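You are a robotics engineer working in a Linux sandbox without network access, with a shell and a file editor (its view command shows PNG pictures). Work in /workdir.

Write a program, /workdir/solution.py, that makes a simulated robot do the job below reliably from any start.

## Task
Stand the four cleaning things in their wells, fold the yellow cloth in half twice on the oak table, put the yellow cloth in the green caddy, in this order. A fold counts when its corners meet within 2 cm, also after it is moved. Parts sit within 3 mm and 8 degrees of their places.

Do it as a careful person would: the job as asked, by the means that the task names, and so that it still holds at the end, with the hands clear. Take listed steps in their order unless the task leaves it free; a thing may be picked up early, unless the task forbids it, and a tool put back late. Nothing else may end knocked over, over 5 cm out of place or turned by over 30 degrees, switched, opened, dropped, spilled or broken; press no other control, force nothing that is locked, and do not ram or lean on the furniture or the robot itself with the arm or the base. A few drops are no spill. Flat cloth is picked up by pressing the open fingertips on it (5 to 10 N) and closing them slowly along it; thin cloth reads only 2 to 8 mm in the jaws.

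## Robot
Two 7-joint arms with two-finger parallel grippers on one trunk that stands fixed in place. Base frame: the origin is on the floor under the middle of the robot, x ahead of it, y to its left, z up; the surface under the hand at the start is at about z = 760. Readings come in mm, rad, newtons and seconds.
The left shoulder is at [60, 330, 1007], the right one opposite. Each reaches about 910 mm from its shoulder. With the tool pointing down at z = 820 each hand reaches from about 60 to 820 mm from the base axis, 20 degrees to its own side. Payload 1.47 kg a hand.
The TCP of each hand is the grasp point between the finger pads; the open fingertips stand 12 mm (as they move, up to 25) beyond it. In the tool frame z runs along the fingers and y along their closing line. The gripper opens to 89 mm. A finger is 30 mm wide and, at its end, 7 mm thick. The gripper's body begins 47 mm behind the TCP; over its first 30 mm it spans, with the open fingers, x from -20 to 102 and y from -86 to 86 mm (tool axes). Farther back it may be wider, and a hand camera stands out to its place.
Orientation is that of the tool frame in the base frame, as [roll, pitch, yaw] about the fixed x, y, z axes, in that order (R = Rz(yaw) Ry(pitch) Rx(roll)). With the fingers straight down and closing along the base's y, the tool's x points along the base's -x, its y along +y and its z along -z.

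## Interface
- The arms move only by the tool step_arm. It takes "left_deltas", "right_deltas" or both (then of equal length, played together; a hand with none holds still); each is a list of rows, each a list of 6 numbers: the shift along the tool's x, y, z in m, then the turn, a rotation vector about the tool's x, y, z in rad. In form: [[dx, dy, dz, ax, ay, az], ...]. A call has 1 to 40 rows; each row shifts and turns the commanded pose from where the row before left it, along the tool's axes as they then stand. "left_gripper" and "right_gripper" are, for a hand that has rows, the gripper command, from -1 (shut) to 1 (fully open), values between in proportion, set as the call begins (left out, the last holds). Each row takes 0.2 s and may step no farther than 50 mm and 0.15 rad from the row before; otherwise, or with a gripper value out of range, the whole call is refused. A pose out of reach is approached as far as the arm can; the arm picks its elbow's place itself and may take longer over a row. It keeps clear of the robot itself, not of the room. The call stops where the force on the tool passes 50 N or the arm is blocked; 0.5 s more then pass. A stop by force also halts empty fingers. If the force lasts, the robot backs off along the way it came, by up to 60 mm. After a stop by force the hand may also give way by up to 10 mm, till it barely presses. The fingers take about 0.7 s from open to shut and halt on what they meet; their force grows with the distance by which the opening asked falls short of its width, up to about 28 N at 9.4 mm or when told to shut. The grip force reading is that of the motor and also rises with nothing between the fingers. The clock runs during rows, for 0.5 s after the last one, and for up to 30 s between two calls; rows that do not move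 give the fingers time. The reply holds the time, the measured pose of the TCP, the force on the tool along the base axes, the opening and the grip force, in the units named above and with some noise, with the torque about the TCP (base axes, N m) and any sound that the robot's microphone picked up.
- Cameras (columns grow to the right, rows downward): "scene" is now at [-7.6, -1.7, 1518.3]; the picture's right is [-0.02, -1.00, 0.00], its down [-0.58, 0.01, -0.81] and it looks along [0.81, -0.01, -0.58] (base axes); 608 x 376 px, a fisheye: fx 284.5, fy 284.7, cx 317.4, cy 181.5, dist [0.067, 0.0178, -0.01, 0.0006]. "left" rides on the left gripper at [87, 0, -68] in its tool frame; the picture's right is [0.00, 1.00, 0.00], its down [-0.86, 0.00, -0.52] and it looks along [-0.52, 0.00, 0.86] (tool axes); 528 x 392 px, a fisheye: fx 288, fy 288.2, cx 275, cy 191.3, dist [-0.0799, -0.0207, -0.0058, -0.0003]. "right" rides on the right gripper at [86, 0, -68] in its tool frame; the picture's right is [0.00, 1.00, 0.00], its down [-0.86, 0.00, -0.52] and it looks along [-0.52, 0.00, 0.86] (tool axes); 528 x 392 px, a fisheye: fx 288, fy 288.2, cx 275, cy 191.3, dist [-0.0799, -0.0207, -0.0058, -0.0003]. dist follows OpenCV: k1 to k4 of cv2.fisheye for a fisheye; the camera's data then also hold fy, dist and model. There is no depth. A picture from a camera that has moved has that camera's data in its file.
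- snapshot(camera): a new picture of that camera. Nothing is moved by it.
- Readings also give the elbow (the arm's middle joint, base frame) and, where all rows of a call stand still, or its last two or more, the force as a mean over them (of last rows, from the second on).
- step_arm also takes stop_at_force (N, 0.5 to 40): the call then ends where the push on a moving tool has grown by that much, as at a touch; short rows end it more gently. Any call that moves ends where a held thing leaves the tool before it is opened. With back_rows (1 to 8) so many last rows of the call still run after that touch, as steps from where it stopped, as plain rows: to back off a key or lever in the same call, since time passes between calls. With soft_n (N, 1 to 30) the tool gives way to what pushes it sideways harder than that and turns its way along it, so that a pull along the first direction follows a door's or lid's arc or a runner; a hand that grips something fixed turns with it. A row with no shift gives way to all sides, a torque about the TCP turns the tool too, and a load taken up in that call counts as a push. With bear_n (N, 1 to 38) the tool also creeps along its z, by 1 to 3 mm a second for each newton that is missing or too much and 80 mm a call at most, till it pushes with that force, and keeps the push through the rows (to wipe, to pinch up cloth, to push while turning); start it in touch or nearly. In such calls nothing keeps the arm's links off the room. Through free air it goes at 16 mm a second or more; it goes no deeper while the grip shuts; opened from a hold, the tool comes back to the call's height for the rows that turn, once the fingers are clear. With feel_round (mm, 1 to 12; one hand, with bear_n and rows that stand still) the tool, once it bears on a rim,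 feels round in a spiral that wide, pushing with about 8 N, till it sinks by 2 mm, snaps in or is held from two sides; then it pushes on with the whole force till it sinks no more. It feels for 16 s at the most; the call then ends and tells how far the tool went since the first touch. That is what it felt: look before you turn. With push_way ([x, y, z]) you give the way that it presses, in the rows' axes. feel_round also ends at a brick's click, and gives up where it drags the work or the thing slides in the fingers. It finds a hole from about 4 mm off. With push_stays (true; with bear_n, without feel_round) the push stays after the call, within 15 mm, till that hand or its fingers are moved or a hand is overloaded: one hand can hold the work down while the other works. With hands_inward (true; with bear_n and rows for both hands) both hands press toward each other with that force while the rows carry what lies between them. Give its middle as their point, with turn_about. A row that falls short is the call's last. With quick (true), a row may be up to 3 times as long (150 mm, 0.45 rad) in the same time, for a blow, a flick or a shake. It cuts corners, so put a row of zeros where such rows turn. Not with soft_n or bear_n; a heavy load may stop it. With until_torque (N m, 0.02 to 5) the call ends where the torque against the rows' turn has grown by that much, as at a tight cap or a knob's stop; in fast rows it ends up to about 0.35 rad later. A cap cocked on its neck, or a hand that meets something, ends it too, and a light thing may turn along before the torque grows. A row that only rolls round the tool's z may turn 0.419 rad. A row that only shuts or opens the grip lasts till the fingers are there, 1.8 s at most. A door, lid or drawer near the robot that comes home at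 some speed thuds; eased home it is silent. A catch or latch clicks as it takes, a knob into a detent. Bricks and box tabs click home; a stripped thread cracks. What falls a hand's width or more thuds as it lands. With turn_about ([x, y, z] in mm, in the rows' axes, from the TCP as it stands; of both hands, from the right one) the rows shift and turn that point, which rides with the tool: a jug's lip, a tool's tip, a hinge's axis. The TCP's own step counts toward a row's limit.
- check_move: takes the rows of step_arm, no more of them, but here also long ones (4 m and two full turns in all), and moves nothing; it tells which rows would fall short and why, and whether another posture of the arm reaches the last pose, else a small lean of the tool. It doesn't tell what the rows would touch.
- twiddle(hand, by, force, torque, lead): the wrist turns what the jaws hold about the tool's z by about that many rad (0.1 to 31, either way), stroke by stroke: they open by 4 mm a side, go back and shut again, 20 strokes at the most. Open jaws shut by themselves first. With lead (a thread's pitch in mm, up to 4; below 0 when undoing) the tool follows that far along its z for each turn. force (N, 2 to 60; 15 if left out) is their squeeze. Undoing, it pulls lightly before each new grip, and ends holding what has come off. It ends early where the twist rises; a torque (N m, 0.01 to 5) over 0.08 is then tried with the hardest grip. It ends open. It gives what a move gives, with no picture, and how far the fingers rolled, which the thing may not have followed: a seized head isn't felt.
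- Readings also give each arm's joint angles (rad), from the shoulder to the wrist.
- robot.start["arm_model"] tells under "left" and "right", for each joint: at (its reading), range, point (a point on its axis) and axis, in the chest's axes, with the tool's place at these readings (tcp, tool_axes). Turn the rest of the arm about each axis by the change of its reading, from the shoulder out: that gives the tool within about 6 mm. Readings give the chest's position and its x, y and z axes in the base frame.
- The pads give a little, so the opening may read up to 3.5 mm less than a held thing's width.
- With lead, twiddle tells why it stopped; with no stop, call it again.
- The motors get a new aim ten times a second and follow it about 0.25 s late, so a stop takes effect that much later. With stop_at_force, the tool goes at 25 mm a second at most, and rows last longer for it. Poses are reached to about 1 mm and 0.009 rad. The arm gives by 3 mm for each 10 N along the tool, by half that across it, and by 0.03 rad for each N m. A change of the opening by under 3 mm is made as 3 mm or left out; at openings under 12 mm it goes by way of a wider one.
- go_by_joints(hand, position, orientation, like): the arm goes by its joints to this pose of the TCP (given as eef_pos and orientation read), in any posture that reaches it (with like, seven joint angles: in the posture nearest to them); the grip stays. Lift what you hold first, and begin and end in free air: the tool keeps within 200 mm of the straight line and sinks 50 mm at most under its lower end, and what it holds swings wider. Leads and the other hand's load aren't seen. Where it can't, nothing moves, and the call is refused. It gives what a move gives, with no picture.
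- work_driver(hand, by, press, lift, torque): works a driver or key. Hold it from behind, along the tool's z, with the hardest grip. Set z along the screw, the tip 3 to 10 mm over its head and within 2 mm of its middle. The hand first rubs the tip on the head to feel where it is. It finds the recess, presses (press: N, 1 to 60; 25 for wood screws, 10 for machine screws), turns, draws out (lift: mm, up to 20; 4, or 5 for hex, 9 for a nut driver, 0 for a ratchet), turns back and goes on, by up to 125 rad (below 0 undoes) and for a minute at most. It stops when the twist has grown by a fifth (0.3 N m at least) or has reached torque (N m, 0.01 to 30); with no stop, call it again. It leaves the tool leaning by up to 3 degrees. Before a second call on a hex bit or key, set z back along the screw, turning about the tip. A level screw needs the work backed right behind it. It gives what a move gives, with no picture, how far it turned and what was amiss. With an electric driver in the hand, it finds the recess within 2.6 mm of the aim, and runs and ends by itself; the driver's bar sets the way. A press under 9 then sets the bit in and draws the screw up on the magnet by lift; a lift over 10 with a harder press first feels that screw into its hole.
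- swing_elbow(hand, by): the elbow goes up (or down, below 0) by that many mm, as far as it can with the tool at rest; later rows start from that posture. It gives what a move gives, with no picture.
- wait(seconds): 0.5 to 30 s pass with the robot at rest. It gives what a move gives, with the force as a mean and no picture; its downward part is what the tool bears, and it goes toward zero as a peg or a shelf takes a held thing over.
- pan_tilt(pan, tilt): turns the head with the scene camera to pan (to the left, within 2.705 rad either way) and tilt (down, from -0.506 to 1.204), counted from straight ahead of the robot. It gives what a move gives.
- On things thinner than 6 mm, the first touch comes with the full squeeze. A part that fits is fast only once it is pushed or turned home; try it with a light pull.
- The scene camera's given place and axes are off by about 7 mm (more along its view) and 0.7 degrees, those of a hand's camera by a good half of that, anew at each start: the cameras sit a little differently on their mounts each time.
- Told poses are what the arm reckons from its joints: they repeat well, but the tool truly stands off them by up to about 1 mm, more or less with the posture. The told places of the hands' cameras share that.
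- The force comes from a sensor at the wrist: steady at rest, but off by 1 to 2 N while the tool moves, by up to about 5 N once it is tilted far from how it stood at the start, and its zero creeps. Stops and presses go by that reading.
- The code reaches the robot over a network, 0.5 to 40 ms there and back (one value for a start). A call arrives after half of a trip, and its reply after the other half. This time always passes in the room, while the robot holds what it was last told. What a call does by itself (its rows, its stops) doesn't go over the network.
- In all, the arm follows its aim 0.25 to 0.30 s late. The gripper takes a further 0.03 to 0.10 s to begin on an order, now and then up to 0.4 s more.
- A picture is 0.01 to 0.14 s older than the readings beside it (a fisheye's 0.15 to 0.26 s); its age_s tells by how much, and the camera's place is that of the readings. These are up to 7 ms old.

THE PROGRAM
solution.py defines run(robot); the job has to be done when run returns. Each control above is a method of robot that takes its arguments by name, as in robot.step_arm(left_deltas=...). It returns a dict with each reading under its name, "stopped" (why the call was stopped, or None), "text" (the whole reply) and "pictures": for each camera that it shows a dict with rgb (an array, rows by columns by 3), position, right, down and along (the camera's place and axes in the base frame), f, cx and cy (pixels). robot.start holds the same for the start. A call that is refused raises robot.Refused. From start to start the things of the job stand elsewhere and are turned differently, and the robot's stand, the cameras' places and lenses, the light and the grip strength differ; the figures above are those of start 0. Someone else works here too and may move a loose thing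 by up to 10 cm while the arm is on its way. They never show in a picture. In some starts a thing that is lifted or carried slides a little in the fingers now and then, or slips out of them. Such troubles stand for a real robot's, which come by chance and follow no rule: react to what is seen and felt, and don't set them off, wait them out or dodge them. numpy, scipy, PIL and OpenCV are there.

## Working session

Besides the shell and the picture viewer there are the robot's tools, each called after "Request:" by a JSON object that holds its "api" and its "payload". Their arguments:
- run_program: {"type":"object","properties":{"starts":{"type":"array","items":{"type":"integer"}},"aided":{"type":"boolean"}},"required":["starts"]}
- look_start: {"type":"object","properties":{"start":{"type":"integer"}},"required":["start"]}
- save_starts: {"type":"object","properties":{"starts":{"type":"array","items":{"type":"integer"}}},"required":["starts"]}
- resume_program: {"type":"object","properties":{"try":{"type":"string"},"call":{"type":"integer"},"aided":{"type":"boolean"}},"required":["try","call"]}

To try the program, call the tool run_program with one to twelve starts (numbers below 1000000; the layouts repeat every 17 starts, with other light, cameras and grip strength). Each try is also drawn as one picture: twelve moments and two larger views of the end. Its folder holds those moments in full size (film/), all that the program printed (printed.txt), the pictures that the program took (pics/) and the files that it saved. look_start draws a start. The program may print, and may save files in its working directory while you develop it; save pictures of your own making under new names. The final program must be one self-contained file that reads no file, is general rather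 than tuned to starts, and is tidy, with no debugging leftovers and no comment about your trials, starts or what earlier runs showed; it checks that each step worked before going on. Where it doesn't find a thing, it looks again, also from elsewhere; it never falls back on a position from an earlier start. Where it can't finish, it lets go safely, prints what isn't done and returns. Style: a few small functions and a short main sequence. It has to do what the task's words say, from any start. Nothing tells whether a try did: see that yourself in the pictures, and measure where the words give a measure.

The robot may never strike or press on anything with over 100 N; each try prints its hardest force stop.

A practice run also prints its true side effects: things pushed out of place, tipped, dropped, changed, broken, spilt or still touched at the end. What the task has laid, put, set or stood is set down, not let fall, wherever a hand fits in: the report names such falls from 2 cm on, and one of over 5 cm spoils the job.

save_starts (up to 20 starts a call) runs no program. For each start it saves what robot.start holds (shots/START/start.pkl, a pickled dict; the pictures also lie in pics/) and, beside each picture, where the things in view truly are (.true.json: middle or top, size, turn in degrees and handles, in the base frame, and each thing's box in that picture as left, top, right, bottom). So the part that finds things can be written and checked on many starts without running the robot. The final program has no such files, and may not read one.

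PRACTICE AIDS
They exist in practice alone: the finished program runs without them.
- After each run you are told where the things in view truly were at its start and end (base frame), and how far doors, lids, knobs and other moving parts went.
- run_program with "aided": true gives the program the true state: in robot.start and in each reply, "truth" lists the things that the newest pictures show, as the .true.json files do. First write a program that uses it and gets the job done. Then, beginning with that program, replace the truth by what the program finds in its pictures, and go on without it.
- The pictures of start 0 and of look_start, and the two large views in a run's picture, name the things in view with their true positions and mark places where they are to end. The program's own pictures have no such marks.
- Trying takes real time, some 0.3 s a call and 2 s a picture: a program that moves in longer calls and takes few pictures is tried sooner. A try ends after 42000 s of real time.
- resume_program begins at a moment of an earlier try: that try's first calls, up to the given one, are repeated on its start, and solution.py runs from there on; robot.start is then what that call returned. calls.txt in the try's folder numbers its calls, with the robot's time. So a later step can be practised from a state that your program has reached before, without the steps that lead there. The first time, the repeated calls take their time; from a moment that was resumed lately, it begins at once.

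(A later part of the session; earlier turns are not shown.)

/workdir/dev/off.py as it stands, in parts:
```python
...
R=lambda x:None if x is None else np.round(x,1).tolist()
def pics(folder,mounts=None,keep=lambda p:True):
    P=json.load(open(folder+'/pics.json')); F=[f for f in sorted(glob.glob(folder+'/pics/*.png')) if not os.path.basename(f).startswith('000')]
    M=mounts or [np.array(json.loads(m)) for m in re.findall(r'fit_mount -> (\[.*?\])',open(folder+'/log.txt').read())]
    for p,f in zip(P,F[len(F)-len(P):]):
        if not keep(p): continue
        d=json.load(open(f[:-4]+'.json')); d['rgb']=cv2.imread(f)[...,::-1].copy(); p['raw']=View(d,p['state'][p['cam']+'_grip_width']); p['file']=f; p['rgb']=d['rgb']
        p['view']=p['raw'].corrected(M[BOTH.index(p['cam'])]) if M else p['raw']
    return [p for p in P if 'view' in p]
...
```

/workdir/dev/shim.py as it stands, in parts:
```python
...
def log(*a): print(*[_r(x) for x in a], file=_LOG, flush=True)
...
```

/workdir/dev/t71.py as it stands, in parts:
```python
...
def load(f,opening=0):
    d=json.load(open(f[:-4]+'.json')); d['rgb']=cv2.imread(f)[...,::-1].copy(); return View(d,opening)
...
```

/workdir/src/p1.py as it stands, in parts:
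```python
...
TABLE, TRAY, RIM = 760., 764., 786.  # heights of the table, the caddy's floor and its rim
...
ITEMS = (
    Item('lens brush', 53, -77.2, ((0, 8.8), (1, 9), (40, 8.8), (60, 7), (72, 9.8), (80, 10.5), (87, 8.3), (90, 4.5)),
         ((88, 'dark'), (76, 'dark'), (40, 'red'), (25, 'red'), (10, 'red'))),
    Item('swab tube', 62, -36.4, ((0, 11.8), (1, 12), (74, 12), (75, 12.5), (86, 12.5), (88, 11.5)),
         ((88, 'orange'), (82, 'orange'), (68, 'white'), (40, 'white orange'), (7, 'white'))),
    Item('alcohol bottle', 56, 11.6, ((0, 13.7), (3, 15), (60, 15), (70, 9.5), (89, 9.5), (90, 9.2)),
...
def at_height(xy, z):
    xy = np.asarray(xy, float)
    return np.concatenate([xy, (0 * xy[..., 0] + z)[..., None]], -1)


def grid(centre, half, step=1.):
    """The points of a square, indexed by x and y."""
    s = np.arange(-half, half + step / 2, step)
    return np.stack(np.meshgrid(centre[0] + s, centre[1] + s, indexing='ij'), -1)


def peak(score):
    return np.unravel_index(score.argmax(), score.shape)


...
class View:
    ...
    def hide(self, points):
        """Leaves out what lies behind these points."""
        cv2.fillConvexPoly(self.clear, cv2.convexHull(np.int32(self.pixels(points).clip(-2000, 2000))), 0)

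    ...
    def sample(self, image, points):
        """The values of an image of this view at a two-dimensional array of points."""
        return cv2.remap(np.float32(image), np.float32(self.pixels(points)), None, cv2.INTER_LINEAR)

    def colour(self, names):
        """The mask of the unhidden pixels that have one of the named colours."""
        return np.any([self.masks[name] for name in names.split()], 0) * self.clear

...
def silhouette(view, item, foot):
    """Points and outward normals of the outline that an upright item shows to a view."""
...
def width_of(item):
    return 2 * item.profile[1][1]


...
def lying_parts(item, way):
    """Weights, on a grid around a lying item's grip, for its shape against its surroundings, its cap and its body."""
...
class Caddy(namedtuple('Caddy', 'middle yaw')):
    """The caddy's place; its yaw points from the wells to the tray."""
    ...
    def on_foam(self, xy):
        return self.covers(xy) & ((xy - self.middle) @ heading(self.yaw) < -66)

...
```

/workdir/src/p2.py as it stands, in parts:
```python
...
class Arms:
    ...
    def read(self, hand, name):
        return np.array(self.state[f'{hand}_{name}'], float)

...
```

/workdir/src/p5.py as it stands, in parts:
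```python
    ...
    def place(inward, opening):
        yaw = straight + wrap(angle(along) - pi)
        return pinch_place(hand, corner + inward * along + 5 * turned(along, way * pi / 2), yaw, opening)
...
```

View /workdir/v/a.png

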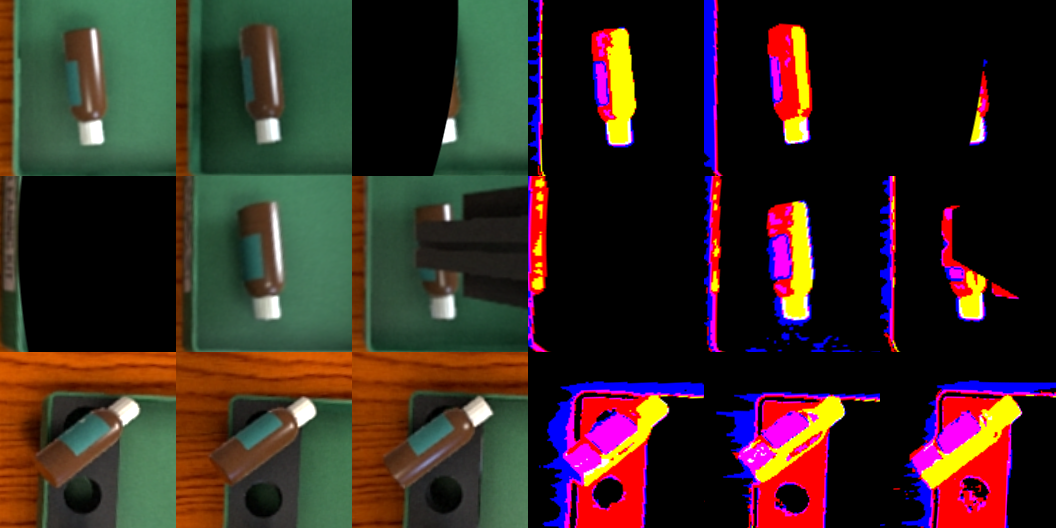

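```bash
cd /workdir; cat > dev/t75.py <<'E'
exec(open('/workdir/dev/off.py').read())
import pickle
def fits_of(views,item,centre,half,caddy):
    def share(masks, points):
        seen = sum(view.sample(view.clear, points) for view in views)
        return sum(view.sample(mask * view.clear, points) for view, mask in zip(views, masks)) / np.maximum(seen, 1)
    things = [1 - (view.colour('green yellow') | view.masks['wood'] & ~view.masks['orange']) for view in views]
    dark, cap, body = ([view.colour(names) for view in views] for names in ('dark', item.marks[0][1], item.marks[3][1]))
    foam=[]
    for v in views:
        r,g,b=cv2.split(cv2.GaussianBlur(v.rgb,(0,0),.8)+2); foam.append(v.masks['dark']&(g/r>.8)&(g/r<1.2))
    xy, ways, out = grid(centre, half + 90, 2), np.arange(0, 2 * pi, .16), []
    for base in (TRAY, RIM - 4):
        points = at_height(xy, base + width_of(item) / 2)
        th=share(things, points)
        images = th - share(dark, points) * caddy.on_foam(xy), share(cap, points), share(body, points), th-share(foam,points)*caddy.on_foam(xy)
        out.append([[cv2.matchTemplate(im,k, cv2.TM_CCORR) for im,k in zip(images, lying_parts(item, way)*2)] for way in ways])
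    return np.moveaxis(np.array(out),2,0)
VAR={'now':lambda f:f[0]*(f[1]/.8).clip(0,1)*(f[2]/.5).clip(0,1),
 'b25':lambda f:f[0]*(f[1]/.8).clip(0,1)*(f[2]/.25).clip(0,1),
 'b+':lambda f:f[0]*(f[1]/.8).clip(0,1)*(.6+f[2]).clip(0,1),
 'b+5':lambda f:f[0]*(f[1]/.8).clip(0,1)*(.5+f[2]).clip(0,1),
 'foam':lambda f:f[3]*(f[1]/.8).clip(0,1)*(.6+f[2]).clip(0,1)}
res=[]
for d in sorted(glob.glob('runs/090_start*')+glob.glob('runs/05[34]_start*')):
    L=open(d+'/log.txt').read(); looks=[(m[0],int(m[1])) for m in re.findall(r'look_for (.*?) -> .* c (\d+) t',L)]
    J={p['call']:p for p in json.load(open(d+'/pics.json'))}; seen=set(); use=[]
    for name,c in looks:
        if c not in J: continue
        t=J[c]['truth'][name]; q=J[c]['state']['left_eef_pos']
        key=(name,round(t['centre'][0]/25),round(t['centre'][1]/25),t['tilt']>45,round(q[0]/120),round(q[1]/120))
        if key not in seen: seen.add(key); use.append((name,c))
    for name,c in use:
        Q=pics(d,keep=lambda p:'look_for' in p['where'] and c-7<=p['call']<=c)
        if len(Q)!=3: continue
        item=[i for i in ITEMS if i.name==name][0]; T=Q[-1]['truth']; V=[p['view'] for p in Q]; cen=(V[0].place[:2]+V[2].place[:2])/2; t=T[name]
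        for v in V:
            for o in ITEMS:
                if o!=item and T[o.name]['tilt']<10: v.hide(silhouette(v,o,np.array([*T[o.name]['centre'][:2],T[o.name]['foot_top_z'][0]]))[0])
        cd=Caddy(np.array(T['green caddy']['centre'][:2]),np.radians(T['green caddy']['yaw']))
        f=fits_of(V,item,cen,180,cd); xy=grid(cen,180,2); dist=norm(xy-t['centre'][:2],axis=2); lying=t['tilt']>45 and t['centre'][2]>700
        other=np.all([norm(xy-T[o.name]['centre'][:2],axis=2)>60 for o in ITEMS if T[o.name]['tilt']>45]+[dist>=0],0)
        r=dict(d=d[5:],c=c,name=name,true=lying and norm(t['centre'][:2]-cen)<110,z=t['centre'][2])
        for k,fn in VAR.items():
            s=fn(f).max((0,1)); r[k]=(round(float((s*(dist<35)).max()),2),round(float((s*other).max()),2),R(xy[peak(s*other)].round()))
        res.append(r)
    pickle.dump(res,open('/tmp/res75.pkl','wb'))
E
cat > dev/t76.py <<'E'
import pickle
res=pickle.load(open('/tmp/res75.pkl','rb')); print(len(res),sum(r['true'] for r in res))
for k in ('now','b25','b+','b+5','foam'):
    print(k)
    for n in sorted({r['name'] for r in res}):
        print('  ',n[:4],'true',sorted(r[k][0] for r in res if r['name']==n and r['true'])[:9],'false',sorted((r[k][1] for r in res if r['name']==n),reverse=True)[:5])
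E
timeout 575 python3 dev/t75.py; python3 dev/t76.py
```

```text
280 103
now
   alco true [0.38, 0.4, 0.47, 0.48, 0.51, 0.52, 0.53, 0.53, 0.58] false [0.38, 0.36, 0.36, 0.26, 0.26]
   lens true [0.02, 0.68, 0.77, 0.78, 0.78, 0.79, 0.79, 0.8, 0.83] false [0.32, 0.32, 0.32, 0.28, 0.23]
   scre true [0.56, 0.57, 0.63, 0.64, 0.7, 0.72, 0.75, 0.76, 0.78] false [0.43, 0.39, 0.39, 0.36, 0.33]
   swab true [0.52, 0.65, 0.7, 0.71, 0.72, 0.72, 0.72, 0.72, 0.72] false [0.39, 0.38, 0.37, 0.37, 0.36]
b25
   alco true [0.47, 0.48, 0.51, 0.52, 0.53, 0.53, 0.58, 0.58, 0.58] false [0.39, 0.38, 0.36, 0.36, 0.34]
   lens true [0.03, 0.68, 0.77, 0.78, 0.78, 0.79, 0.79, 0.8, 0.83] false [0.41, 0.37, 0.32, 0.32, 0.32]
   scre true [0.56, 0.57, 0.63, 0.64, 0.7, 0.72, 0.75, 0.76, 0.78] false [0.43, 0.39, 0.39, 0.36, 0.33]
   swab true [0.52, 0.65, 0.7, 0.71, 0.72, 0.72, 0.72, 0.72, 0.72] false [0.39, 0.38, 0.37, 0.37, 0.36]
b+
   alco true [0.47, 0.48, 0.51, 0.52, 0.53, 0.53, 0.58, 0.58, 0.58] false [0.38, 0.36, 0.36, 0.34, 0.32]
   lens true [0.07, 0.68, 0.77, 0.78, 0.78, 0.79, 0.79, 0.8, 0.83] false [0.37, 0.36, 0.35, 0.34, 0.33]
   scre true [0.56, 0.57, 0.63, 0.64, 0.7, 0.72, 0.75, 0.76, 0.78] false [0.43, 0.39, 0.39, 0.36, 0.33]
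   swab true [0.52, 0.65, 0.7, 0.71, 0.72, 0.72, 0.72, 0.72, 0.72] false [0.39, 0.38, 0.37, 0.37, 0.36]
b+5
   alco true [0.47, 0.48, 0.51, 0.52, 0.53, 0.53, 0.58, 0.58, 0.58] false [0.38, 0.36, 0.36, 0.3, 0.28]
   lens true [0.06, 0.68, 0.77, 0.78, 0.78, 0.79, 0.79, 0.8, 0.83] false [0.35, 0.32, 0.32, 0.32, 0.29]
   scre true [0.56, 0.57, 0.63, 0.64, 0.7, 0.72, 0.75, 0.76, 0.78] false [0.43, 0.39, 0.39, 0.36, 0.33]
   swab true [0.52, 0.65, 0.7, 0.71, 0.72, 0.72, 0.72, 0.72, 0.72] false [0.39, 0.38, 0.37, 0.37, 0.36]
foam
   alco true [0.47, 0.48, 0.54, 0.58, 0.6, 0.6, 0.61, 0.61, 0.62] false [0.4, 0.36, 0.36, 0.34, 0.32]
   lens true [0.07, 0.68, 0.77, 0.78, 0.78, 0.79, 0.79, 0.8, 0.83] false [0.38, 0.35, 0.34, 0.34, 0.33]
   scre true [0.56, 0.57, 0.63, 0.64, 0.7, 0.72, 0.75, 0.76, 0.78] false [0.43, 0.39, 0.39, 0.36, 0.33]
   swab true [0.52, 0.65, 0.65, 0.67, 0.7, 0.71, 0.72, 0.72, 0.72] false [0.39, 0.37, 0.37, 0.36, 0.36]
```

```bash
cd /workdir && ls src dev old && cat mk.sh && wc -l src/*.py
```

```text
dev:
a34.py
a35.py
a36.py
a37.py
a38.py
a39.py
a40.py
a41.py
a42.py
a43.py
a44.py
a45.py
a46.py
b2.py
base.py
cal.py
cam.py
e1.py
e10.py
e11.py
e12.py
e13.py
e14.py
e15.py
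e16.py
e17.py
e18.py
e19.py
e2.py
e20.py
e21.py
e22.py
e23.py
e3.py
e4.py
e5.py
e6.py
e7.py
e8.py
e9.py
ed.py
folds.py
hang.py
held.pkl
ik.py
l3.py
l4.py
l5.py
l6.py
l7.py
m1.py
m2.py
m3.py
m4.py
m5.py
m6.py
m7.py
m8.py
m9.py
mkres.py
mounts.pkl
moved.py
multi.py
off.py
offs.py
r1.py
r10.py
r11.py
r12.py
r13.py
r2.py
r3.py
r4.py
r5.py
r6.py
r7.py
r8.py
r9.py
raw.py
res.py
rr.py
sheet84.py
shim.py
sp.py
st.py
t1.py
t10.py
t11.py
t12.py
t13.py
t14.py
t15.py
t16.py
t17.py
t18.py
t19.py
t2.py
t20.py
t21.py
t22.py
t23.py
t24.py
t25.py
t26.py
t3.py
t30.py
t31.py
t32.py
t33.py
t34.py
t35.py
t4.py
t40.py
t41.py
t42.py
t43.py
t44.py
t45.py
t46.py
t47.py
t48.py
t49.py
t5.py
t50.py
t51.py
t52.py
t53.py
t54.py
t6.py
t60.py
t61.py
t62.py
t7.py
t70.py
t71.py
t72.py
t73.py
t74.py
t75.py
t76.py
t8.py
t9.py
tops.py
tr2.py
tray.py
wid.py
wrap.py
x9.py

old:
solution_084.py
src_051
src_066
src_084
src_pre054
src_pre057
src_pre060

src:
p1.py
p2.py
p3.py
p4.py
p5.py
p6.py
#!/bin/bash
# usage: mk.sh [dev main]
cd /workdir
if [ -z "$1" ]; then cat src/p?.py > solution.py; else cat src/p?.py dev/shim.py dev/$1.py > solution.py; fi
python -c "import ast;ast.parse(open('solution.py').read())" && wc -l solution.py
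  345 src/p1.py
  141 src/p2.py
  288 src/p3.py
  113 src/p4.py
  415 src/p5.py
   37 src/p6.py
 1339 total
```

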